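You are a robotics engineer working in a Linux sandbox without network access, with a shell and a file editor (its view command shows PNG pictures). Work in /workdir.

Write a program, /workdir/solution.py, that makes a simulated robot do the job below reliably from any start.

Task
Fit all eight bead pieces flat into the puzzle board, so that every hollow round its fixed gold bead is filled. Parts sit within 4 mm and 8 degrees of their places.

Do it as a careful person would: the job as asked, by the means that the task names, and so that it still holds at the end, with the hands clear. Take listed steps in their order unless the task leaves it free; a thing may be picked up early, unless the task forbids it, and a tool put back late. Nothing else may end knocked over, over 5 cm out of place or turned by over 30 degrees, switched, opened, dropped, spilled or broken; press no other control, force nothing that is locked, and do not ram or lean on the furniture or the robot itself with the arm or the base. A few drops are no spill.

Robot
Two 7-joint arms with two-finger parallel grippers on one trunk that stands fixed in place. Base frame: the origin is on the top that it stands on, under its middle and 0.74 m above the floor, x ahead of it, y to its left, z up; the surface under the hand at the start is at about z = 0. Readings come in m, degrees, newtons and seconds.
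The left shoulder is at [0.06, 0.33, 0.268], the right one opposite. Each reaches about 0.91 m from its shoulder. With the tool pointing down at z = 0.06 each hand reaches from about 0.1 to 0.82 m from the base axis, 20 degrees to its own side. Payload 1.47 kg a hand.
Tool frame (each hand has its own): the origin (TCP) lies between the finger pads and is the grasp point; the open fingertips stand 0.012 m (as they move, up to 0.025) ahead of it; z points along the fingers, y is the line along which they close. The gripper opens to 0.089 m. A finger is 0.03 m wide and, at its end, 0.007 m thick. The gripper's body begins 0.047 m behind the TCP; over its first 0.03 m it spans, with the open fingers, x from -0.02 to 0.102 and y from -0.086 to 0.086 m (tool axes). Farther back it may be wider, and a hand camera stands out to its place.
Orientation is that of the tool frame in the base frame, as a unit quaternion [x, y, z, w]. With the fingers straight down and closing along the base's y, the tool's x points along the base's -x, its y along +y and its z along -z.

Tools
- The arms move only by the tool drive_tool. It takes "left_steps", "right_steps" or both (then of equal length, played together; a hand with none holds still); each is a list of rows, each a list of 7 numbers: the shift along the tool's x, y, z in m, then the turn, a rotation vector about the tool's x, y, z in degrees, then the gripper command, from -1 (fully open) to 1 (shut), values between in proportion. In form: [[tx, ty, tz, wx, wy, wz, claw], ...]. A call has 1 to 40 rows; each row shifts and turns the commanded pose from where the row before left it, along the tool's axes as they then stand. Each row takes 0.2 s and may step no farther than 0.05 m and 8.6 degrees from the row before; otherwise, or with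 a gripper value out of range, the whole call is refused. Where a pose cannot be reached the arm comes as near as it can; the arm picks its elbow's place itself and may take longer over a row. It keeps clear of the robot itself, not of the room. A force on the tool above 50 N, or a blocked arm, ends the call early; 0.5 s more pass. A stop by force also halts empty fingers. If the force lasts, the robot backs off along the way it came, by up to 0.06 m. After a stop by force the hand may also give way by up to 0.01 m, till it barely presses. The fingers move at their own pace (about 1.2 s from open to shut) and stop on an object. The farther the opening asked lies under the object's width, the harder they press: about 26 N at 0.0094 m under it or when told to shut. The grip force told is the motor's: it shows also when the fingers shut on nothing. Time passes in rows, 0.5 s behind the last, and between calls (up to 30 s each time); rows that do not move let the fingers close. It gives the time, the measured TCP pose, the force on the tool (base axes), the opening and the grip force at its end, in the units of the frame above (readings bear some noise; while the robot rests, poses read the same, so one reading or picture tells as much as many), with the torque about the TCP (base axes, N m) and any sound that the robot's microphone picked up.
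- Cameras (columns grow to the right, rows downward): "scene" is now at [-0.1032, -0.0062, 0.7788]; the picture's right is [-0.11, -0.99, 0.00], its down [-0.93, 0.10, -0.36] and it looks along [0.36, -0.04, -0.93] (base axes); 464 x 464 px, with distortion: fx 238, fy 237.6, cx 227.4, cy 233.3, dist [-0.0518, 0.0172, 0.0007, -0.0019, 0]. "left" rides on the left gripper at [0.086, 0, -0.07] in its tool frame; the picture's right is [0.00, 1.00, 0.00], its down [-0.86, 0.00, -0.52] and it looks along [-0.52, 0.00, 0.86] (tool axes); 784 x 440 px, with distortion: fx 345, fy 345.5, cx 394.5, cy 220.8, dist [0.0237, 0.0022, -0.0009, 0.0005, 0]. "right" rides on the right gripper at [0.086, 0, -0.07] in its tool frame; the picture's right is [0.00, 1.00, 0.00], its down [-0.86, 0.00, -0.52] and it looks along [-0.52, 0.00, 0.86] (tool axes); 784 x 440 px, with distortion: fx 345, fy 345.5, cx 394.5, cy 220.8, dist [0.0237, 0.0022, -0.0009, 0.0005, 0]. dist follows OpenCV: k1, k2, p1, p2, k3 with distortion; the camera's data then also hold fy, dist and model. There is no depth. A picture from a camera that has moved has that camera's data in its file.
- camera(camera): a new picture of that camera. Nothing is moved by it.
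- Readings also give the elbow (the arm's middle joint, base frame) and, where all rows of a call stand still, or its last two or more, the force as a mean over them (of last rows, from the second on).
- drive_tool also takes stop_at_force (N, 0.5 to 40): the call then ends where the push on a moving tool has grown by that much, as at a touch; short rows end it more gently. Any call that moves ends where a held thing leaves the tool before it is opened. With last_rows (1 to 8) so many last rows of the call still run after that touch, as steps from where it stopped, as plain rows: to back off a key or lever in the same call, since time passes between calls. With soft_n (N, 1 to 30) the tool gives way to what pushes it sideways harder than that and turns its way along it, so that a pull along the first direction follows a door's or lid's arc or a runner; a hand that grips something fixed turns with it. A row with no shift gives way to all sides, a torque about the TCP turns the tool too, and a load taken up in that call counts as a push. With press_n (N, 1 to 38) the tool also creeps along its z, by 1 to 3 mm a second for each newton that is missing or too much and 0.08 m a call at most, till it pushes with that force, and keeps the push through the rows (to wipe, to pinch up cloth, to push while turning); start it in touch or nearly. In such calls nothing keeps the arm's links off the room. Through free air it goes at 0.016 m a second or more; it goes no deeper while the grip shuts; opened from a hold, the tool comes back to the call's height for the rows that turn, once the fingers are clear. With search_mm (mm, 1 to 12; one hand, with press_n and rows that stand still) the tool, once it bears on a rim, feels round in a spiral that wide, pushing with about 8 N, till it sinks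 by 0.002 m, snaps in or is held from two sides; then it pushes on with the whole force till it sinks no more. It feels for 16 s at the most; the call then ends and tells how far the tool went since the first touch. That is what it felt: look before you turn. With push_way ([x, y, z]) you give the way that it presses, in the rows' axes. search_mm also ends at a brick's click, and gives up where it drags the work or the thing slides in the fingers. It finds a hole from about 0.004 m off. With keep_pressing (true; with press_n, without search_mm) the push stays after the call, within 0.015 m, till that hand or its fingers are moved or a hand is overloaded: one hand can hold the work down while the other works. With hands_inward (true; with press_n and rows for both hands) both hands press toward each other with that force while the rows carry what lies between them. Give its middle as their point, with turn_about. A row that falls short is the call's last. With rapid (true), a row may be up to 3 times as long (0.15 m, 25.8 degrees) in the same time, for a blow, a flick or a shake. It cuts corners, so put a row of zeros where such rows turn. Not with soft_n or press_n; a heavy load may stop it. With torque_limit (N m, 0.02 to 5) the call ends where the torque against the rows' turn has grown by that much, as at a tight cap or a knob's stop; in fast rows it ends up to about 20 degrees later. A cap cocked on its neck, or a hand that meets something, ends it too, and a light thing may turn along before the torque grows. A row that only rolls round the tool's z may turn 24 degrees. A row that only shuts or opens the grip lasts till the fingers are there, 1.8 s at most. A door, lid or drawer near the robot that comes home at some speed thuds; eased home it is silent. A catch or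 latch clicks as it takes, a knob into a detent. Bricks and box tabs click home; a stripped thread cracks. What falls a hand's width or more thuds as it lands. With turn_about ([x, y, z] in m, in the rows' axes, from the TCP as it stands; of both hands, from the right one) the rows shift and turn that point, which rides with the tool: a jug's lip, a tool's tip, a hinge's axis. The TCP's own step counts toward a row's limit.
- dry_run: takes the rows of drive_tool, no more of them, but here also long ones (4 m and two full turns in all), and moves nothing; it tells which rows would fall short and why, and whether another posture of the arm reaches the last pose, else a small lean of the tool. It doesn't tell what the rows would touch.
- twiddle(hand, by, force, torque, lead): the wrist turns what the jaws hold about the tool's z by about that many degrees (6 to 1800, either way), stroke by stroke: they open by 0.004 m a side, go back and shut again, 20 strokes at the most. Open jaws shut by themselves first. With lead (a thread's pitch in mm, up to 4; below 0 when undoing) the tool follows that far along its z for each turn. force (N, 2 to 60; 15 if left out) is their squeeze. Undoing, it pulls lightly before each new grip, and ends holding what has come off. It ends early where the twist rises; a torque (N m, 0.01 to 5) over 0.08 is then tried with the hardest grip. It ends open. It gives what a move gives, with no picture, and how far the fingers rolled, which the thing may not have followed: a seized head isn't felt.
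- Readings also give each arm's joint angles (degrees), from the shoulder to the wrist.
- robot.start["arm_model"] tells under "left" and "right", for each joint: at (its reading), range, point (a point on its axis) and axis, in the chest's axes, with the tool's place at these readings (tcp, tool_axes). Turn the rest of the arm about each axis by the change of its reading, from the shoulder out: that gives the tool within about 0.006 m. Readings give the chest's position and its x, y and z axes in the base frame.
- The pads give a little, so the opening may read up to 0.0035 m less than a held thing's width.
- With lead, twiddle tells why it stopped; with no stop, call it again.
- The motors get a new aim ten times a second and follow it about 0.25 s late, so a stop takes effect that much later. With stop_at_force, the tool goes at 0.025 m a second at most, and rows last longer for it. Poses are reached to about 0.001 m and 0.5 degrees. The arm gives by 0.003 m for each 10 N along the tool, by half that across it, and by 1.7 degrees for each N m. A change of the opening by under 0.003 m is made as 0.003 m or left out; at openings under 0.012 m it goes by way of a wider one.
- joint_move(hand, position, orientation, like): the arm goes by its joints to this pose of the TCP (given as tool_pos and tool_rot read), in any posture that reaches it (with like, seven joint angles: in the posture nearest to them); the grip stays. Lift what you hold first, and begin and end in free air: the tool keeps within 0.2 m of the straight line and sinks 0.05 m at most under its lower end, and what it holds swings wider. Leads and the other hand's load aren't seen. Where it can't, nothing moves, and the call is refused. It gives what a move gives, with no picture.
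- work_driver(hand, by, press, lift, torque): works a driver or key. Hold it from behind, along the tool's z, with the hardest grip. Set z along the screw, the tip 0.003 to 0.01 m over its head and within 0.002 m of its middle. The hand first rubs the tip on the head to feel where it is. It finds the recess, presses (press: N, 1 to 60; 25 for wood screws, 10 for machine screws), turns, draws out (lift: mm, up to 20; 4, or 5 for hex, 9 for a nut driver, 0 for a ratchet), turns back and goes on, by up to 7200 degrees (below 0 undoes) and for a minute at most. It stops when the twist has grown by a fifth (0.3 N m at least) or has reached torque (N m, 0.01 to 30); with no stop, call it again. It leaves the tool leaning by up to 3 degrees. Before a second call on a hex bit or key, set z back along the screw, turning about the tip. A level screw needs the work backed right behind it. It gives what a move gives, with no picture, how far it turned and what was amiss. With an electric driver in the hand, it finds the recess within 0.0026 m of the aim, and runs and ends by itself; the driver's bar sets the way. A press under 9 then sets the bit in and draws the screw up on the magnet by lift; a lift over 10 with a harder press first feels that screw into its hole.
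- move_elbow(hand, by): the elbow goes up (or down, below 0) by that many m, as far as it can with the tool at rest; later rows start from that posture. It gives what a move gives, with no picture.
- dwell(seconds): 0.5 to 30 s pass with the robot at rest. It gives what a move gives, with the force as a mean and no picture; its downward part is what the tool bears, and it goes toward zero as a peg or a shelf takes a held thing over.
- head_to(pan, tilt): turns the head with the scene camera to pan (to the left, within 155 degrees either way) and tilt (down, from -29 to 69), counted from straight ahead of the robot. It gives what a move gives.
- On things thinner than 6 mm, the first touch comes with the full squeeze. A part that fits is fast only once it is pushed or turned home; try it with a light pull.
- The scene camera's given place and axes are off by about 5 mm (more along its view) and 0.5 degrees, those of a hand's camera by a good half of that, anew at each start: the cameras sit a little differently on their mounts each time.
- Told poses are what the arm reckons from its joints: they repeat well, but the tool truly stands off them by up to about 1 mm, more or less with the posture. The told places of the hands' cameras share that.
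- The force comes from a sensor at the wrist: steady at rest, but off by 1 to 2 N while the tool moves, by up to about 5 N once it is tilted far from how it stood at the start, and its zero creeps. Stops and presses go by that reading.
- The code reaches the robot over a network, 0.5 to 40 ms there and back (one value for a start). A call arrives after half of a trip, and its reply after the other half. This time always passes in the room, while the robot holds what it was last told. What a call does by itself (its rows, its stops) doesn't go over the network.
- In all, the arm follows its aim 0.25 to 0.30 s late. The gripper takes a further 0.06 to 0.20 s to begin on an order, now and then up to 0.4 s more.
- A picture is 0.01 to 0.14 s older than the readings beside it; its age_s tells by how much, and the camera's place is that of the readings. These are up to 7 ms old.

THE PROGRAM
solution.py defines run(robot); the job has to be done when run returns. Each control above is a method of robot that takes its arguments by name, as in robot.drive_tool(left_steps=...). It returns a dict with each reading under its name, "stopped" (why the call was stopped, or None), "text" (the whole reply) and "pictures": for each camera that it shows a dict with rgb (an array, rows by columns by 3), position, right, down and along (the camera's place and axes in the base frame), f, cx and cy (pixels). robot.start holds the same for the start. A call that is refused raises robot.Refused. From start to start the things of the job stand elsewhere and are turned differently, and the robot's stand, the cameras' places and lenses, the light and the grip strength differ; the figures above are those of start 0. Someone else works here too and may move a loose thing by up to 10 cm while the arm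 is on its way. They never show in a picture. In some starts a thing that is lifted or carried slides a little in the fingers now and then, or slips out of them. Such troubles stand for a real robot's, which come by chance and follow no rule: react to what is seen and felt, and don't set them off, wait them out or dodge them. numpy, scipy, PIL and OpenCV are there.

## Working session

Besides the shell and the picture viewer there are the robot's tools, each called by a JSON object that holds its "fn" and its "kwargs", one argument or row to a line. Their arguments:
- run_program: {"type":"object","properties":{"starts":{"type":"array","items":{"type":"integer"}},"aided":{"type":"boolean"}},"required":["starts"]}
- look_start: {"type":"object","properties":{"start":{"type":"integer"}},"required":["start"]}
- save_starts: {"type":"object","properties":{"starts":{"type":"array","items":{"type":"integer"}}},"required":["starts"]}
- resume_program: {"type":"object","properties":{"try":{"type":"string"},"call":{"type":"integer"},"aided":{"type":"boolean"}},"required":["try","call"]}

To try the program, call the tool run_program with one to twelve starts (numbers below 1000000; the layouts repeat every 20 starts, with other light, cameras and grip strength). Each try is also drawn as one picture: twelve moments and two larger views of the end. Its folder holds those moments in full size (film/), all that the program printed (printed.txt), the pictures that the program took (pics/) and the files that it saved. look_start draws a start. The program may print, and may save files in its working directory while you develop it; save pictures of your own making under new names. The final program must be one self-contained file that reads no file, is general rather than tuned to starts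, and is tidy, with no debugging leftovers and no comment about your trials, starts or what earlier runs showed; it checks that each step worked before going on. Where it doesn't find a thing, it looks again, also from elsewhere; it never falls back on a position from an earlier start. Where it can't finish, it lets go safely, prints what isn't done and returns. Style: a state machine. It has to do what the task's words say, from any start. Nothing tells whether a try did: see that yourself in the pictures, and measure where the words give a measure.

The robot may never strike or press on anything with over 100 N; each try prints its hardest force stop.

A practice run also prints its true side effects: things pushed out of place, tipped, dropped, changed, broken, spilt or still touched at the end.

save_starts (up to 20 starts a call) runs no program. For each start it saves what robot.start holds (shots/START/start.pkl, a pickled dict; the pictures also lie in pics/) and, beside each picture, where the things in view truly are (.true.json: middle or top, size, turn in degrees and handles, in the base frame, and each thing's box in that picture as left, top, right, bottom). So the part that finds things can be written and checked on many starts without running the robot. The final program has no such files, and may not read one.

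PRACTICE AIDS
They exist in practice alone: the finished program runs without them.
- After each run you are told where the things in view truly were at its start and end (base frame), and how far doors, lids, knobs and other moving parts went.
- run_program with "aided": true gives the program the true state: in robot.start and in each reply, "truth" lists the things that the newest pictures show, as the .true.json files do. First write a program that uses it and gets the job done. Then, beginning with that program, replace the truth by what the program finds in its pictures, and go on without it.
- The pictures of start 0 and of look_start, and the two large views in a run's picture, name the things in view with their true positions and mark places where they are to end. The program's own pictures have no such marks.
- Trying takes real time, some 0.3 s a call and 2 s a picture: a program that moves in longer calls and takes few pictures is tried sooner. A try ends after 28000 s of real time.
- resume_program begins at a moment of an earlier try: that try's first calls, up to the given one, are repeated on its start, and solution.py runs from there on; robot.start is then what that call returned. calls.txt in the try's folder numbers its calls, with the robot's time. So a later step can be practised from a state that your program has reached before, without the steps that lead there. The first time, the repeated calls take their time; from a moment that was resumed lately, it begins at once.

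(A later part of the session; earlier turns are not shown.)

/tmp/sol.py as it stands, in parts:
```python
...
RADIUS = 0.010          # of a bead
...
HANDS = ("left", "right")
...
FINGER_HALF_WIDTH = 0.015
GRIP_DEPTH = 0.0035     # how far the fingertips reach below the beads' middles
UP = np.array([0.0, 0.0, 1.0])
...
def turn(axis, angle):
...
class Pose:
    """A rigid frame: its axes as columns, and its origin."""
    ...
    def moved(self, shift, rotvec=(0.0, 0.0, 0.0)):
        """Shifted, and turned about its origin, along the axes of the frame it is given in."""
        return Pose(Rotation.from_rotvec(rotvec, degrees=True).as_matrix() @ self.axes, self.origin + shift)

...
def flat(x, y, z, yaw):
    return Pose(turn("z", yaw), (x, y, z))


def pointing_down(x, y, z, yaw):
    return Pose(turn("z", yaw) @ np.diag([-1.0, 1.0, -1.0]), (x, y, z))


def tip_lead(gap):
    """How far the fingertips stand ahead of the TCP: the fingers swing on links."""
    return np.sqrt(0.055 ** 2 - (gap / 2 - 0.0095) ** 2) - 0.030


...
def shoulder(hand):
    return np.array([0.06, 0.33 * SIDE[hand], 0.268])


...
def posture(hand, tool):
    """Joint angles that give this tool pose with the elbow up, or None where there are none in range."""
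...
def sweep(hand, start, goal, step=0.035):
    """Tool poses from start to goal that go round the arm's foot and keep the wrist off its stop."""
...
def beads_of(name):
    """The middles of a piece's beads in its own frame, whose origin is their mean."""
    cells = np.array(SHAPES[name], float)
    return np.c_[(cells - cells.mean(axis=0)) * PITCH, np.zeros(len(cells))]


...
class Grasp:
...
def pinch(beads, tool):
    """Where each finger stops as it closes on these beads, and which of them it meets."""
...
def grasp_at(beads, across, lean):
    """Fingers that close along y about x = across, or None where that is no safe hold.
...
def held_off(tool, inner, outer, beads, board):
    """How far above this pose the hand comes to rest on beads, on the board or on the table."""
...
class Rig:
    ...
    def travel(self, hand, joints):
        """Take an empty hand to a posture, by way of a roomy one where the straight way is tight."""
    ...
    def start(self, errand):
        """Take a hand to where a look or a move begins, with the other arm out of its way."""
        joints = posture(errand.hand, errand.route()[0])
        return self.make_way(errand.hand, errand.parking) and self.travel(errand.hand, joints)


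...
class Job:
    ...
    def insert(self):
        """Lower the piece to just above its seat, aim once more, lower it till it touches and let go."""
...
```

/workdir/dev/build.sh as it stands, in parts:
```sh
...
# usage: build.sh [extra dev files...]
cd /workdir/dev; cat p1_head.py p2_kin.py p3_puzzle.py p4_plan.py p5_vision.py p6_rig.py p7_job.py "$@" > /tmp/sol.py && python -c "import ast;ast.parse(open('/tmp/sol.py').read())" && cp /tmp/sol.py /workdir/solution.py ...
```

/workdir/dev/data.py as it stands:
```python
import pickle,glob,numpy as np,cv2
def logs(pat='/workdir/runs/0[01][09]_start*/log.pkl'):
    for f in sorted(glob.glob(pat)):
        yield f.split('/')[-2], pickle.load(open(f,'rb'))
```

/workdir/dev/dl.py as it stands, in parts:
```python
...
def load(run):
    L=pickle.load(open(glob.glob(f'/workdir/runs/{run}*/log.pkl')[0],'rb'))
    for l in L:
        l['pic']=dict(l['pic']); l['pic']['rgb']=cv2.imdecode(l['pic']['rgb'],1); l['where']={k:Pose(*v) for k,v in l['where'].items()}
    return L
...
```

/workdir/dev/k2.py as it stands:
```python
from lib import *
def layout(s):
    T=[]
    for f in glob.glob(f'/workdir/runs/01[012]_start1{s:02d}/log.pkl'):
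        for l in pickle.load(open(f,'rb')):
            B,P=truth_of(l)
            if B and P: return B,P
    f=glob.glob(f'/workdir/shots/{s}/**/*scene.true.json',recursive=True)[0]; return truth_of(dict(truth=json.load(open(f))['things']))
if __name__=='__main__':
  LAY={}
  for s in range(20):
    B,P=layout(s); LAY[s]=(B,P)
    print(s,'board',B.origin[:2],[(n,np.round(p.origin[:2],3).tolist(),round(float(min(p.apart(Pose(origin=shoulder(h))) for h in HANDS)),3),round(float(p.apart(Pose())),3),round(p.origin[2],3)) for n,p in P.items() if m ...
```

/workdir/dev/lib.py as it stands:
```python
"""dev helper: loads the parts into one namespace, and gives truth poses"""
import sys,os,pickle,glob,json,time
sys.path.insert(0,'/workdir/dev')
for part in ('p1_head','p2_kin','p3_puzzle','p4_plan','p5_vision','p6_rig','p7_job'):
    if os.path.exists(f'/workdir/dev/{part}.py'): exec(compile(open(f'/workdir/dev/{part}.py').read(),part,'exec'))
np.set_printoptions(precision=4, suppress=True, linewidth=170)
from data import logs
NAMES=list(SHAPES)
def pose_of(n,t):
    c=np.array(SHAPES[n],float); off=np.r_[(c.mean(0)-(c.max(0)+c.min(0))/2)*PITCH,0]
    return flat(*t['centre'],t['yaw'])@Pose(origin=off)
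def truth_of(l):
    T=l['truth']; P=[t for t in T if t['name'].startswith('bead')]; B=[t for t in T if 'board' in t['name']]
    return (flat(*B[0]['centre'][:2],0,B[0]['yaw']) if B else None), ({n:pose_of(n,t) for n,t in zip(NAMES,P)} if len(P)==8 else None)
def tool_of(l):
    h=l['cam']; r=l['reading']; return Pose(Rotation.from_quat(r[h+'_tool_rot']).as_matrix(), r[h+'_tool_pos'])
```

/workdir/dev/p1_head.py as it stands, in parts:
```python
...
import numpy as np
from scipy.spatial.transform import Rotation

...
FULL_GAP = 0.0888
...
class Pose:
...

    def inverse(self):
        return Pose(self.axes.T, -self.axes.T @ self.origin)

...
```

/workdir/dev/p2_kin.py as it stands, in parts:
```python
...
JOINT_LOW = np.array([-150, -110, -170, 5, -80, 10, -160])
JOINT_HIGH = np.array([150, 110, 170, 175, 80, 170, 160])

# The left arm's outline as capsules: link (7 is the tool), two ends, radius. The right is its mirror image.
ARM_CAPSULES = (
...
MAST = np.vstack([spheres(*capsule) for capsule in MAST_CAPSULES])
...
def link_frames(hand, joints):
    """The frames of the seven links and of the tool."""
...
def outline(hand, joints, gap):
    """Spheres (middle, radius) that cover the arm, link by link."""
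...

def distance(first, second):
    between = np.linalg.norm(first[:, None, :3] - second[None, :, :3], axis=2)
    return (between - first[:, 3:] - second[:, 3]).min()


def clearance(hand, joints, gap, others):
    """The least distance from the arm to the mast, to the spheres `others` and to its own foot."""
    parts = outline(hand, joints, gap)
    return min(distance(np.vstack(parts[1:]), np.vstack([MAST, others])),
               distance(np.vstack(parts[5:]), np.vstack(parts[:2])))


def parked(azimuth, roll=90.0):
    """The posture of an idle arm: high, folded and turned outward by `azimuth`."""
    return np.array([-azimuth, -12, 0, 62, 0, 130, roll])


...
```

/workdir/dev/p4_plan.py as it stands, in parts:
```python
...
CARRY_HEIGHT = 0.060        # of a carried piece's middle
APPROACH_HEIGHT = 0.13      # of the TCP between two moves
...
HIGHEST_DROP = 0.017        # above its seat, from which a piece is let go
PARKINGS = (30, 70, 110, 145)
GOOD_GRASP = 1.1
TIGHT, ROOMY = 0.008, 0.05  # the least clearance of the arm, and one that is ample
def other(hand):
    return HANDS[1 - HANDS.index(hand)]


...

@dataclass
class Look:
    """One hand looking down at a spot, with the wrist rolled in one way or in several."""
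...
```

View /workdir/runs/012_start100/film.png

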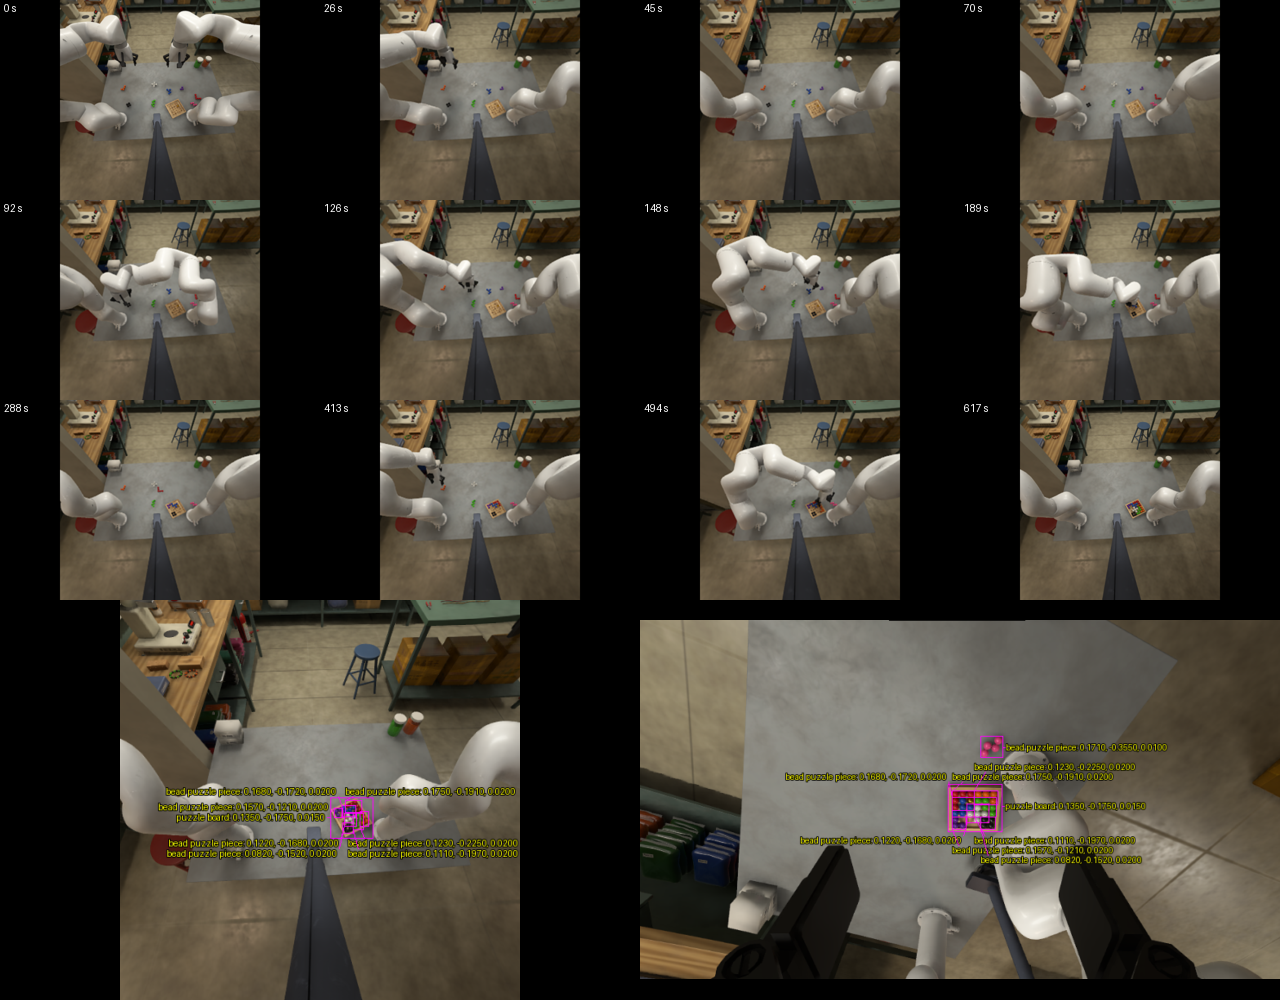

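```bash
cd /workdir/dev; python k2.py; cat k1.py k3.py | head -80
```

```text
0 board [ 0.135 -0.174] [('red', [0.237, -0.408], 0.193, 0.471, np.float64(0.01)), ('pink', [0.171, -0.355], 0.114, 0.394, np.float64(0.01)), ('black', [0.195, 0.261], 0.152, 0.326, np.float64(0.01))]
1 board [ 0.226 -0.022] [('white', [0.259, -0.19], 0.243, 0.321, np.float64(0.01)), ('purple', [0.215, 0.175], 0.219, 0.277, np.float64(0.01))]
2 board [ 0.192 -0.127] [('blue', [0.17, -0.291], 0.116, 0.337, np.float64(0.01))]
3 board [0.224 0.059] [('blue', [0.114, -0.203], 0.138, 0.233, np.float64(0.01)), ('green', [0.244, 0.223], 0.213, 0.331, np.float64(0.01))]
4 board [0.537 0.049] []
5 board [ 0.32  -0.098] [('orange', [0.275, -0.248], 0.23, 0.37, np.float64(0.01)), ('white', [0.196, -0.412], 0.159, 0.456, np.float64(0.01)), ('purple', [0.3, 0.28], 0.245, 0.41, np.float64(0.01)), ('pink', [0.16, 0.038], 0.309, 0.164, np.float64(0.01)), ('black', [0.161, -0.233], 0.14, 0.283, np.float64(0.01))]
6 board [0.468 0.096] [('red', [0.193, -0.179], 0.201, 0.263, np.float64(0.01)), ('orange', [0.157, 0.159], 0.196, 0.224, np.float64(0.01))]
7 board [0.273 0.134] [('red', [0.17, -0.213], 0.16, 0.273, np.float64(0.01)), ('black', [0.215, 0.361], 0.158, 0.42, np.float64(0.01))]
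8 board [0.467 0.045] [('orange', [0.264, 0.26], 0.216, 0.371, np.float64(0.01)), ('pink', [0.288, -0.333], 0.228, 0.44, np.float64(0.01)), ('black', [0.202, 0.145], 0.233, 0.249, np.float64(0.01))]
9 board [0.246 0.006] [('orange', [0.254, 0.209], 0.229, 0.329, np.float64(0.01)), ('blue', [0.179, -0.151], 0.215, 0.234, np.float64(0.01))]
10 board [ 0.276 -0.024] [('red', [0.116, -0.1], 0.237, 0.153, np.float64(0.01)), ('blue', [0.275, -0.425], 0.235, 0.506, np.float64(0.01)), ('white', [0.171, 0.216], 0.159, 0.275, np.float64(0.01))]
11 board [0.334 0.022] [('red', [0.114, 0.123], 0.214, 0.168, np.float64(0.01)), ('green', [0.197, 0.28], 0.145, 0.342, np.float64(0.01)), ('purple', [0.287, -0.28], 0.232, 0.4, np.float64(0.01))]
12 board [0.405 0.048] [('red', [0.106, 0.093], 0.242, 0.141, np.float64(0.01)), ('blue', [0.266, -0.191], 0.248, 0.327, np.float64(0.01)), ('purple', [0.059, -0.124], 0.206, 0.137, np.float64(0.01)), ('black', [0.089, 0.224], 0.11, 0.241, np.float64(0.01))]
13 board [0.296 0.048] [('white', [0.173, -0.281], 0.123, 0.33, np.float64(0.01)), ('pink', [0.25, 0.202], 0.229, 0.321, np.float64(0.01))]
14 board [ 0.237 -0.07 ] [('orange', [0.155, -0.246], 0.127, 0.291, np.float64(0.01)), ('white', [0.071, -0.149], 0.181, 0.165, np.float64(0.01)), ('purple', [0.002, 0.229], 0.116, 0.229, np.float64(0.01)), ('pink', [0.102, -0.012], 0.321, 0.103, np.float64(0.01))]
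15 board [0.451 0.214] [('white', [0.222, 0.265], 0.175, 0.346, np.float64(0.01))]
16 board [0.399 0.099] [('blue', [0.117, -0.207], 0.135, 0.238, np.float64(0.01)), ('green', [0.155, -0.003], 0.34, 0.155, np.float64(0.01)), ('white', [0.169, 0.212], 0.161, 0.271, np.float64(0.01)), ('pink', [0.183, -0.114], 0.249, 0.216, np.float64(0.01))]
17 board [ 0.303 -0.044] [('orange', [0.155, 0.024], 0.32, 0.157, np.float64(0.01)), ('green', [0.22, 0.275], 0.169, 0.352, np.float64(0.01)), ('white', [0.235, 0.174], 0.234, 0.292, np.float64(0.01)), ('purple', [0.233, -0.274], 0.182, 0.359, np.float64(0.01))]
18 board [0.315 0.034] [('red', [0.102, 0.211], 0.126, 0.234, np.float64(0.01)), ('pink', [0.288, 0.359], 0.23, 0.46, np.float64(0.01))]
19 board [ 0.36  -0.009] [('pink', [0.171, 0.131], 0.228, 0.215, np.float64(0.01))]
from lib import *
def ext(h,q):
    P=np.vstack(outline(h,q,FULL_GAP)); return P
print('start extents',[round(float(max((SIDE[h]*ext(h,np.array(st[h+'_joint angles']))[:,1]+ext(h,np.array(st[h+'_joint angles']))[:,3]).max() for h in HANDS)),3) for st in [pickle.load(open(f'/workdir/shots/{s}/start.pkl','rb')) for s in range(20)]])
def rad(q):
    P=ext('left',q); d=P[:,:2]-shoulder('left')[:2]; return (np.linalg.norm(d,axis=1)+P[:,3]).max(),(P[:,2]+P[:,3]).max(),(d[:,0]+P[:,3]).max(),(d[:,0]-P[:,3]).min()
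def selfc(q):
    p=outline('left',q,FULL_GAP); return distance(p[7][6:],np.vstack(p[:4]))
print('old',rad(parked(0)),rad(parked(0,0)))
R=[]
for q2 in (-40,-35,-30,-25,-20):
  for q4 in (30,40,50,60,70):
    for q6 in (110,120,130,140):
      for roll in (0,):
        q=np.array([0,q2,0,q4,0,q6,roll]); r=rad(q); worst=max(rad(np.r_[q[:6],a])[0] for a in(-120,-60,0,60,120))
        R.append((round(worst,3),q2,q4,q6,np.round(r,3),round(min(selfc(np.r_[q[:6],a]) for a in(-120,-60,0,60,120)),3)))
for r in sorted(R,key=lambda r:r[0])[:30]: print(*r)
from lib import *
for f in sorted(glob.glob('/workdir/runs/01[12]_start*/log.pkl')):
    L=pickle.load(open(f,'rb')); E=[];Q=[]
    for l in L:
        h=l['cam']
        if h=='scene': continue
        q=np.array(l['reading'][h+'_joint angles']); P=np.vstack(outline(h,q,l['reading'][h+'_finger_gap'])); e=(SIDE[h]*P[:,1]+P[:,3]).max()
        m=posture(h,tool_of(l)); e0=np.nan
        if m is not None: P=np.vstack(outline(h,m,l['reading'][h+'_finger_gap'])); e0=(SIDE[h]*P[:,1]+P[:,3]).max()
        E.append((round(e,3),round(e0,3),l['tag'],q[2])); Q.append(q[2])
    print(f.split('/')[-2],sorted(E)[-2:],'q3',np.percentile(Q,[0,10,50,90,100]).round())
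```

```bash
cd /workdir/dev; mkdir -p old/c3; cp p*.py dbg.py old/c3/; python k1.py | head -24; grep -n "dry_run" ../runs/012_start102/calls.txt | head -5 | cut -c1-600; head -c 1200 ../runs/012_start102/calls.txt
```

```text
start extents [0.555, 0.551, 0.498, 0.509, 0.546, 0.444, 0.485, 0.491, 0.592, 0.527, 0.631, 0.536, 0.468, 0.552, 0.494, 0.529, 0.643, 0.597, 0.489, 0.508]
old (np.float64(0.36756452688549585), np.float64(0.89711241588661), np.float64(0.36756452688549585), np.float64(-0.11591812540960349)) (np.float64(0.3929245268854959), np.float64(0.89711241588661), np.float64(0.3929245268854959), np.float64(-0.11591812540960349))
0.186 -20 30 140 [ 0.186  1.002  0.186 -0.17 ] 0.045
0.189 -25 40 140 [ 0.189  0.991  0.184 -0.186] 0.045
0.198 -25 40 130 [ 0.196  1.002  0.196 -0.186] 0.06
0.204 -25 30 110 [ 0.204  1.025  0.156 -0.204] 0.088
0.204 -25 30 120 [ 0.204  1.018  0.146 -0.204] 0.075
0.204 -25 30 130 [ 0.204  1.009  0.139 -0.204] 0.06
0.204 -25 30 140 [ 0.204  0.999  0.135 -0.204] 0.045
0.204 -20 30 130 [ 0.194  1.013  0.194 -0.17 ] 0.06
0.21 -30 50 130 [ 0.21   0.986  0.197 -0.201] 0.06
0.21 -30 50 140 [ 0.21   0.974  0.182 -0.201] 0.045
0.215 -30 50 120 [ 0.21   0.997  0.205 -0.201] 0.075
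0.219 -25 40 120 [ 0.2    1.012  0.2   -0.186] 0.075
0.22 -30 40 110 [ 0.22   1.017  0.158 -0.22 ] 0.088
0.22 -30 40 120 [ 0.22   1.009  0.144 -0.22 ] 0.075
0.22 -30 40 130 [ 0.22   1.     0.144 -0.22 ] 0.06
0.22 -30 40 140 [ 0.22   0.989  0.136 -0.22 ] 0.045
0.22 -30 60 140 [ 0.22   0.949  0.22  -0.201] 0.045
0.221 -20 30 120 [ 0.199  1.022  0.194 -0.17 ] 0.075
0.227 -25 50 140 [ 0.227  0.971  0.227 -0.179] 0.045
0.23 -35 60 120 [ 0.23   0.977  0.208 -0.223] 0.075
0.23 -35 60 130 [ 0.23   0.965  0.196 -0.223] 0.06
0.23 -35 60 140 [ 0.23   0.953  0.178 -0.223] 0.045
16:16 26.0 s dry_run
43:43 69.5 s dry_run
54:54 109.4 s dry_run
57:57 118.8 s dry_run
68:68 209.7 s dry_run
1 2.8 s joint_move
2 5.2 s joint_move
3 5.2 s camera
4 10.5 s joint_move
5 13.8 s joint_move
6 14.5 s drive_tool
7 14.5 s camera
8 17.4 s drive_tool
9 17.4 s camera
10 20.0 s drive_tool
11 20.0 s camera
12 22.2 s joint_move
13 22.2 s camera
14 25.6 s joint_move
15 25.6 s camera
16 26.0 s dry_run
17 27.7 s drive_tool
18 27.7 s camera
19 28.4 s drive_tool
20 29.8 s drive_tool
21 32.9 s drive_tool
22 34.7 s drive_tool
23 35.9 s drive_tool
24 35.9 s camera
25 40.3 s drive_tool
26 40.3 s camera
27 42.1 s drive_tool
28 42.1 s camera
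29 42.9 s drive_tool
30 45.7 s drive_tool
31 46.8 s drive_tool
32 47.7 s drive_tool
33 49.2 s drive_tool
34 49.2 s camera
35 50.6 s drive_tool
36 53.3 s joint_move
37 55.7 s joint_move
38 58.7 s joint_move
39 58.7 s camera
40 65.7 s joint_move
41 67.5 s joint_move
42 67.5 s camera
43 69.5 s dry_run
44 75.0 s joint_move
45 76.5 s joint_move
46 77.3 s joint_move
47 78.0 s joint_move
48 83.6 s joint_move
49 84.3 s joint_move
50 85.0 s joint_move
51 85.8 s joint_move
52 107.7 s joint_move
53 107.7 s camera
54 109.4 s dry_run
55 118.6 s joint_move
56 118.6 s camera
57 118.8 s dry_run
58 142.4 s joint_move
59 147.2 s joint_move
60 147.9 s joint_move
61 152.7 s join
```

```bash
cd /workdir/dev; cat > g1.py <<'E'
from lib import *
for n in NAMES:
    R={}
    for yaw in range(0,180,15):
        beads=beads_of(n)@turn('z',yaw)
        for lean in (0,-18,-33,-45):
            for across in sorted({round((a+b)/2,5) for a in beads[:,0] for b in beads[:,0]}):
                g=grasp_at(beads,across,lean)
                if g: R.setdefault(lean,[]).append((yaw,round(g.width*1e3),round(g.flaw-abs(lean)/8,1)))
    print(n)
    for l,r in R.items(): print('  ',l,' '.join('%d:%d/%.1f'%x for x in r))
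E
python g1.py
```

```text
red
   0 0:61/3.5 0:61/0.5 0:20/0.0 0:20/6.7 45:34/1.0 90:20/6.7 90:20/0.0 90:61/0.5 90:61/3.5
   -18 0:61/3.5 0:20/6.7 75:20/7.2 90:20/6.7 90:20/2.6 90:61/3.5 105:20/5.9 165:20/5.9
   -33 0:61/3.5 0:20/6.7 90:20/6.7 90:61/3.5
   -45 0:61/3.5 0:20/6.7 15:20/7.2 90:20/6.7 90:61/3.5
orange
   0 0:20/6.1 0:20/0.0 0:40/0.5 0:40/4.1 90:61/0.5 90:61/2.0 90:61/2.0 135:34/1.0
   -18 0:20/6.1 0:20/2.0 0:20/2.0 0:40/4.1 15:20/5.7 90:20/4.1 90:61/2.0 90:61/2.0 105:20/4.8
   -33 0:20/6.1 0:40/4.1 90:61/2.0 90:61/2.0
   -45 0:20/6.1 0:40/4.1 90:61/2.0 90:61/2.0 165:20/6.2
blue
   0 0:61/0.5 0:61/1.0 45:34/1.0 45:49/1.0 45:49/4.5 90:40/0.5 135:63/1.0
   -18 0:20/5.1 0:61/1.0 15:20/5.8 45:49/4.5 90:40/4.3
   -33 0:61/1.0 45:49/4.5
   -45 0:61/1.0 45:49/4.5 105:20/5.8
green
   0 0:40/0.5 90:40/0.5 135:34/1.0 135:34/1.0 135:34/1.0
   -18 0:20/5.9 0:40/1.8 90:20/5.9 90:40/1.8 105:20/6.6
   -45 165:20/6.6
white
   0 0:61/1.0 45:49/3.9 45:49/1.0 45:49/3.9 90:61/1.0 135:49/3.9 135:49/1.0 135:49/3.9
   -18 0:20/5.1 0:61/1.0 45:49/3.9 45:49/3.9 90:20/5.1 90:61/1.0 135:49/3.9 135:49/3.9
   -33 0:61/1.0 45:49/3.9 45:49/3.9 90:61/1.0 135:49/3.9 135:49/3.9
   -45 0:61/1.0 45:49/3.9 45:49/3.9 90:61/1.0 135:49/3.9 135:49/3.9
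purple
   0 0:40/2.4 0:40/0.5 45:49/2.0 90:40/2.4 90:41/0.5 135:34/1.0
   -18 0:40/2.4 45:49/2.0 90:40/2.4 165:20/4.0
   -33 0:40/2.4 45:49/2.0 90:40/2.4
   -45 0:40/2.4 45:49/2.0 90:40/2.4 105:20/4.0
pink
   0 0:40/0.5 0:40/1.0 0:40/0.5 135:34/1.0 135:34/1.0
   -18 0:20/5.1 0:40/1.0 90:40/3.1 165:20/5.5
   -33 0:40/1.0
   -45 0:40/1.0 165:20/5.5
black
   0 0:40/3.1 0:40/0.0 0:40/3.1 45:49/1.0 90:40/3.1 90:40/0.0 90:40/3.1 135:49/1.0
   -18 0:40/3.1 0:40/3.1 45:49/1.0 90:40/3.1 90:40/3.1 135:49/1.0
   -33 0:40/3.1 0:40/3.1 45:49/1.0 90:40/3.1 90:40/3.1 135:49/1.0
   -45 0:40/3.1 0:40/3.1 45:49/1.0 90:40/3.1 90:40/3.1 135:49/1.0
```

```bash
cd /workdir/dev; python - <<'E'
import re
def sub(f,a,b,c=1):
    s=open(f).read(); assert s.count(a)>=1,(f,a); open(f,'w').write(s.replace(a,b) if c==0 else s.replace(a,b,c))
sub('p1_head.py','''    def inverse(self):''','''    def __hash__(self):
        return hash((self.axes.tobytes(), self.origin.tobytes()))

    def __eq__(self, other):
        return hash(self) == hash(other)

    def inverse(self):''')
sub('p2_kin.py','''JOINT_HIGH = np.array([150, 110, 170, 175, 80, 170, 160])
''','''JOINT_HIGH = np.array([150, 110, 170, 175, 80, 170, 160])
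LANE = 0.585        # the arms keep within this much of the middle line: furniture may stand beside the table
''')
sub('p2_kin.py','''def clearance(hand, joints, gap, others):
    """The least distance from the arm to the mast, to the spheres `others` and to its own foot."""
    parts = outline(hand, joints, gap)
    return min(distance(np.vstack(parts[1:]), np.vstack([MAST, others])),
               distance(np.vstack(parts[5:]), np.vstack(parts[:2])))
''','''def clearances(parts, other_arms):
    """How far an arm's outline is from the mast, its own foot, the lane's sides and each outline of the other arm."""
    arm = np.vstack(parts[1:])
    own = min(distance(arm, MAST), distance(np.vstack(parts[5:]), np.vstack(parts[:2])),
              LANE - (np.abs(arm[:, 1]) + arm[:, 3]).max())
    return np.array([min(own, distance(arm, other_arm)) for other_arm in other_arms])
''')
sub('p2_kin.py','''def distance(first, second):
    between = np.linalg.norm(first[:, None, :3] - second[None, :, :3], axis=2)
    return (between - first[:, 3:] - second[:, 3]).min()
''','''def distance(first, second):
    return (cdist(first[:, :3], second[:, :3]) - first[:, 3:] - second[:, 3]).min()
''')
sub('p1_head.py','from scipy.spatial.transform','from scipy.spatial.distance import cdist\nfrom scipy.spatial.transform')
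sub('p2_kin.py','''def parked(azimuth, roll=90.0):
    """The posture of an idle arm: high, folded and turned outward by `azimuth`."""
    return np.array([-azimuth, -12, 0, 62, 0, 130, roll])''','''def parked(azimuth, roll=90.0):
    """The posture of an idle arm: upright over its foot, and turned outward by `azimuth`."""
    return np.array([-azimuth, -25, 0, 45, 0, 135, roll])''')
E
python - <<'E'
import sys; sys.path.insert(0,'/workdir/dev')
from lib import *
for az in (-120,-90,-60,-30,0,30,60):
    print(az,[(r,round(float(clearances(outline('left',parked(az,r),FULL_GAP),[np.vstack(outline('right',parked(-90,r),FULL_GAP))])[0]),3)) for r in (-120,-60,0,60,120)])
print(link_frames('left',parked(0))[7].origin)
for s in (8,10,16,17):
    st=pickle.load(open(f'/workdir/shots/{s}/start.pkl','rb')); print(s,st['left_joint angles'],st['right_joint angles'],st['left_tool_pos'],st['right_tool_pos'])
E
```

```text
-120 [(-120, 0.068), (-60, 0.068), (0, 0.068), (60, 0.068), (120, 0.068)]
-90 [(-120, 0.076), (-60, 0.076), (0, 0.076), (60, 0.076), (120, 0.076)]
-60 [(-120, 0.094), (-60, 0.094), (0, 0.094), (60, 0.094), (120, 0.094)]
-30 [(-120, 0.116), (-60, 0.116), (0, 0.116), (60, 0.116), (120, 0.116)]
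0 [(-120, 0.147), (-60, 0.147), (0, 0.147), (60, 0.147), (120, 0.147)]
30 [(-120, 0.155), (-60, 0.12), (0, 0.117), (60, 0.088), (120, 0.12)]
60 [(-120, 0.092), (-60, 0.069), (0, 0.066), (60, 0.062), (120, 0.069)]
[0.2012 0.33   0.7126]
8 [54.9, -46.4, -31.8, 131.0, -22.5, 90.8, -148.6] [27.3, 3.9, 9.1, 105.8, -0.6, 70.3, -143.4] [0.3499, 0.3023, 0.3313] [0.4612, -0.0371, 0.2677]
10 [78.7, -53.3, -44.6, 121.7, -34.9, 99.9, -138.6] [3.8, 10.6, 29.2, 98.7, -5.4, 72.1, -145.8] [0.3857, 0.3131, 0.3475] [0.5129, -0.0646, 0.2685]
16 [78.5, -58.1, -41.6, 129.4, -35.1, 99.1, -132.9] [37.7, -10.9, 1.5, 110.9, 0.3, 80.0, -140.8] [0.3569, 0.2956, 0.3253] [0.3867, -0.0614, 0.3359]
17 [81.3, -42.8, -47.7, 127.1, -30.2, 85.4, -134.8] [45.5, -14.7, -7.1, 116.4, -2.0, 78.3, -141.2] [0.3988, 0.235, 0.3007] [0.3817, -0.086, 0.3235]
```

```bash
cd /workdir/dev; python - <<'E'
s=open('p4_plan.py').read()
a=s.index('@dataclass\nclass Look:')
new='''def backed_off(tool):
    """A tool pose drawn back along its fingers to the height at which the hands travel."""
    return tool @ Pose(origin=(0, 0, min(0.0, (APPROACH_HEIGHT - tool.origin[2]) / tool.axes[2, 2])))


@dataclass
class Look:
    """One hand looking down at a spot, with the wrist rolled in one way or in several."""
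    hand: str
    name: str
    spot: Pose
    rolls: tuple
    cost: float = 0.0
    aside: float = 0.02
    height: float = APPROACH_HEIGHT
    parking: float = None
    opening = FULL_GAP

    @property
    def key(self):
        return self.name, self.hand, self.rolls

    def route(self):
        dx, dy, _ = self.spot.origin - shoulder(self.hand)
        yaw = np.degrees(np.arctan2(dy, dx)) + 180
        for roll in self.rolls:
            yield pointing_down(*self.spot.origin[:2], self.height, yaw + roll) @ Pose(origin=(self.aside, 0, 0))


@dataclass
class Move:
    """One hand taking one piece from `source` to `goal`."""
    hand: str
    name: str
    grasp: Grasp
    opening: float
    source: Pose
    goal: Pose
    cost: float
    spin: float = None      # which of the piece's symmetric turns goes into the board; None for a move on the table
    parking: float = None

    @property
    def key(self):
        return self.name, self.hand, id(self.grasp), self.spin

    def lifted(self, piece):
        lowest = (piece @ beads_of(self.name))[:, 2].min()
        return (piece @ self.grasp.tool).moved((CARRY_HEIGHT - lowest) * UP)

    def route(self):
        up, over = self.lifted(self.source), self.lifted(self.goal)
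        yield from (backed_off(up), up, self.source @ self.grasp.tool, up)
        yield from sweep(self.hand, up, over)
        yield from (self.goal @ self.grasp.tool, over, backed_off(over))


@lru_cache(maxsize=None)
def parked_outlines(hand):
    return [np.vstack(outline(hand, parked(azimuth), FULL_GAP)) for azimuth in PARKINGS]


@lru_cache(maxsize=20000)
def strains(hand, tool, opening):
    """What it costs an arm to have its tool at a pose, for each parking of the other arm; infinite where it can't."""
    joints = posture(hand, tool)
    if joints is None:
        return np.full(len(PARKINGS), np.inf)
    rooms = clearances(outline(hand, joints, opening), parked_outlines(other(hand)))
    twist, stretch = max(0.0, abs(joints[6]) - 135) / 50, max(0.0, 60 - joints[3]) / 30
    return np.where(rooms > TIGHT, 60 * np.maximum(ROOMY - rooms, 0) + twist + stretch, np.inf)


def rate(errand, parking, reparking=0.3):
    """The whole cost of a look or a move, whose `parking` is set to suit it, given where the arms are parked now."""
    surcharge = np.array([0.0 if azimuth == parking[other(errand.hand)] else reparking for azimuth in PARKINGS])
    costs = surcharge
    for tool in errand.route():
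        costs = np.maximum(costs, surcharge + strains(errand.hand, tool, errand.opening))
        if costs.min() == np.inf:
            break
    errand.parking = PARKINGS[costs.argmin()]
    return errand.cost + costs.min()


def cheapest(errands, parking, reparking=0.3):
    """The cheapest feasible one of these looks or moves, or None."""
    best, least = None, np.inf
    for errand in sorted(errands, key=lambda errand: errand.cost):
        cost = rate(errand, parking, reparking) if errand.cost < least else np.inf
        if cost < least:
            best, least = errand, cost
    return best
'''
s=s[:a]+new
s=s.replace("PARKINGS = (30, 70, 110, 145)","PARKINGS = (-90, -60, -30, 0, 30, -120)     # azimuths of an idle arm, outward; the first frees the head's view")
open('p4_plan.py','w').write(s)
E
cat > g2.py <<'E'
# coverage of picks for pieces near the feet / mast / lane
from lib import *
import lib
def family(name,yaws,leans):
    G=[]
    for yaw,lean in itertools.product(yaws,leans):
        beads=beads_of(name)@turn('z',yaw)
        for across in sorted({round((a+b)/2,5) for a in beads[:,0] for b in beads[:,0]}):
            g=grasp_at(beads,across,lean)
            if g: G.append(Grasp(flat(0,0,0,yaw)@g.tool,g.width,g.flaw))
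    return sorted(G,key=lambda g:g.flaw)
far=flat(2,2,0,0); none=np.array([[3.,3,0]])
def best_pick(name,G,src):
    best=(-1,None,None)
    for g in G:
        t=src@g.tool
        if held_off(t,g.width,g.width+0.01,none,far)>0.002: continue
        for h in HANDS:
            r=1
            up=t.moved(0.05*UP)
            for p in (t,up,backed_off(up)):
                q=posture(h,p)
                if q is None: r=-1;break
                r=min(r,clearances(outline(h,q,g.width+0.008),parked_outlines(other(h))).max())
                if r<best[0]: break
            if r>best[0]: best=(r,h,g)
            if r>0.035: return best
    return best
if __name__=='__main__':
  rng=np.random.default_rng(0)
  F={'old':(range(0,360,45),(0,-18,18,-33,33)),'mid':(range(0,360,15),(0,-18,18,-33,33,-45,45)),'big':(range(0,360,15),(0,-18,18,-33,33,-45,45,-58,58))}
  F={k:{n:family(n,*v) for n in NAMES} for k,v in F.items()}
  print({k:[len(g) for g in v.values()] for k,v in F.items()})
  for region in ('foot11','foot13','mast10','mast12','edge'):
    R={k:[] for k in F}; N=[]
    for i in range(64):
        n=NAMES[i%8]
        if region.startswith('foot'): o=shoulder('left')+turn('z',rng.uniform(-125,20))@(int(region[4:])/100,0,0)
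        elif region.startswith('mast'): o=turn('z',rng.uniform(-70,70))@(int(region[4:])/100,0,0)
        else: o=(rng.uniform(0.22,0.5),rng.uniform(0.4,0.48))
        src=flat(o[0],o[1],RADIUS,rng.uniform(0,360)); N.append(n)
        for k in F: R[k].append(best_pick(n,F[k][n],src)[0])
    for k,r in R.items(): r=np.array(r); print(region,k,[round(float((r>t).mean()),2) for t in (0,0.008,0.015,0.025)],Counter(n for n,x in zip(N,r) if x<0.015).most_common())
E
time python g2.py
```

```text
{'old': [54, 54, 40, 22, 72, 40, 26, 64], 'mid': [86, 82, 56, 30, 96, 60, 38, 88], 'big': [114, 110, 78, 46, 128, 80, 54, 112]}
foot11 old [0.98, 0.95, 0.91, 0.81] [('green', 3), ('pink', 2), ('red', 1)]
foot11 mid [0.98, 0.97, 0.94, 0.86] [('pink', 2), ('red', 1), ('green', 1)]
foot11 big [0.98, 0.97, 0.94, 0.91] [('pink', 2), ('red', 1), ('green', 1)]
foot13 old [1.0, 0.95, 0.94, 0.89] [('green', 3), ('pink', 1)]
foot13 mid [1.0, 0.97, 0.94, 0.91] [('green', 3), ('pink', 1)]
foot13 big [1.0, 0.97, 0.94, 0.91] [('green', 3), ('pink', 1)]
mast10 old [0.98, 0.81, 0.62, 0.25] [('pink', 6), ('purple', 5), ('green', 5), ('blue', 4), ('orange', 2), ('red', 1), ('black', 1)]
mast10 mid [1.0, 0.97, 0.8, 0.45] [('blue', 3), ('green', 3), ('orange', 2), ('pink', 2), ('purple', 2), ('red', 1)]
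mast10 big [1.0, 0.98, 0.91, 0.58] [('orange', 2), ('purple', 2), ('blue', 1), ('red', 1)]
mast12 old [1.0, 0.98, 0.97, 0.83] [('pink', 1), ('green', 1)]
mast12 mid [1.0, 0.98, 0.97, 0.89] [('pink', 1), ('green', 1)]
mast12 big [1.0, 0.98, 0.97, 0.94] [('pink', 1), ('green', 1)]
edge old [1.0, 1.0, 1.0, 1.0] []
edge mid [1.0, 1.0, 1.0, 1.0] []
edge big [1.0, 1.0, 1.0, 1.0] []
real	0m41.214s
user	0m40.928s
sys	0m0.062s
```

```bash
cd /workdir/dev; cat > g3.py <<'E'
from g2 import *
def grasp2(beads, across, lean, skewmax, driftmax):
    corner = np.sign(lean) * (FINGER_HALF_WIDTH - 0.006)
    tips = Pose(pointing_down(0, 0, 0, 0).axes @ turn("y", -lean), (across, 0, 0))
    tips = tips @ Pose(origin=(-corner, 0, GRIP_DEPTH))
    (low, high), (on_low, on_high) = pinch(beads, tips)
    if not 0 < high - low < 0.07: return None
    first, second, touched = beads[on_low, 0], beads[on_high, 0], beads[on_low | on_high, 0]
    overlap = min(first.max(), second.max()) - max(first.min(), second.min())
    drift = max(np.abs(pinch(beads, tips.moved((off, 0, 0)))[0] - (low, high)).max() for off in (-0.0025, 0.0025))
    skew=np.degrees(np.arctan2(-overlap,high-low))
    if skew>skewmax or drift > driftmax or abs(touched.max() + touched.min() - 2 * across) > 1e-3: return None
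    flaw=1+200*abs(across)+max(skew,0)/3+drift*1000
    return Grasp(tips @ Pose(origin=(0, (low + high) / 2, -tip_lead(high - low))), high - low, flaw + abs(lean) / 8)
def fam(name,yaws,leans,*a):
    G=[]
    for yaw,lean in itertools.product(yaws,leans):
        beads=beads_of(name)@turn('z',yaw)
        for across in sorted({round((a+b)/2,5) for a in beads[:,0] for b in beads[:,0]}):
            g=grasp2(beads,across,lean,*a)
            if g: G.append(Grasp(flat(0,0,0,yaw)@g.tool,g.width,g.flaw))
    return sorted(G,key=lambda g:g.flaw)
if __name__=='__main__':
  rng=np.random.default_rng(0); Y=range(0,360,15); L=(0,-18,18,-33,33,-48,48)
  F={'strict':(Y,L,0.2,3e-4),'drift':(Y,L,0.2,2e-3),'skew':(Y,L,13,3e-4),'both':(Y,L,13,2e-3)}
  F={k:{n:fam(n,*v) for n in NAMES} for k,v in F.items()}
  print({k:[len(g) for g in v.values()] for k,v in F.items()})
  for region in ('foot11','mast10'):
    R={k:[] for k in F}; N=[]
    for i in range(96):
        n=['green','pink','blue','orange','red','purple'][i%6]
        if region.startswith('foot'): o=shoulder('left')+turn('z',rng.uniform(-125,20))@(int(region[4:])/100,0,0)
        elif region.startswith('mast'): o=turn('z',rng.uniform(-70,70))@(int(region[4:])/100,0,0)
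        src=flat(o[0],o[1],RADIUS,rng.uniform(0,360)); N.append(n)
        for k in F: R[k].append(best_pick(n,F[k][n],src)[0])
    for k,r in R.items(): r=np.array(r); print(region,k,[round(float((r>t).mean()),2) for t in (0,0.008,0.015,0.025)],Counter(n for n,x in zip(N,r) if x<0.02).most_common())
E
time python g3.py
```

```text
{'strict': [86, 82, 56, 30, 96, 60, 38, 88], 'drift': [94, 88, 60, 34, 96, 64, 42, 88], 'skew': [126, 148, 178, 90, 200, 116, 118, 144], 'both': [142, 166, 196, 102, 200, 124, 134, 160]}
foot11 strict [1.0, 0.99, 0.92, 0.76] [('green', 10), ('pink', 4), ('red', 1)]
foot11 drift [1.0, 0.99, 0.92, 0.76] [('green', 10), ('pink', 4), ('red', 1)]
foot11 skew [1.0, 1.0, 1.0, 0.96] [('red', 1), ('green', 1)]
foot11 both [1.0, 1.0, 1.0, 0.99] [('red', 1)]
mast10 strict [0.99, 0.85, 0.67, 0.51] [('green', 9), ('purple', 9), ('pink', 9), ('blue', 5), ('orange', 3), ('red', 2)]
mast10 drift [0.99, 0.85, 0.67, 0.51] [('green', 9), ('purple', 9), ('pink', 9), ('blue', 5), ('orange', 3), ('red', 2)]
mast10 skew [1.0, 1.0, 0.94, 0.69] [('purple', 9), ('green', 4), ('orange', 2), ('blue', 1), ('pink', 1)]
mast10 both [1.0, 1.0, 0.94, 0.69] [('purple', 9), ('green', 4), ('orange', 2), ('blue', 1), ('pink', 1)]
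real	1m11.166s
user	1m10.013s
sys	0m0.110s
```

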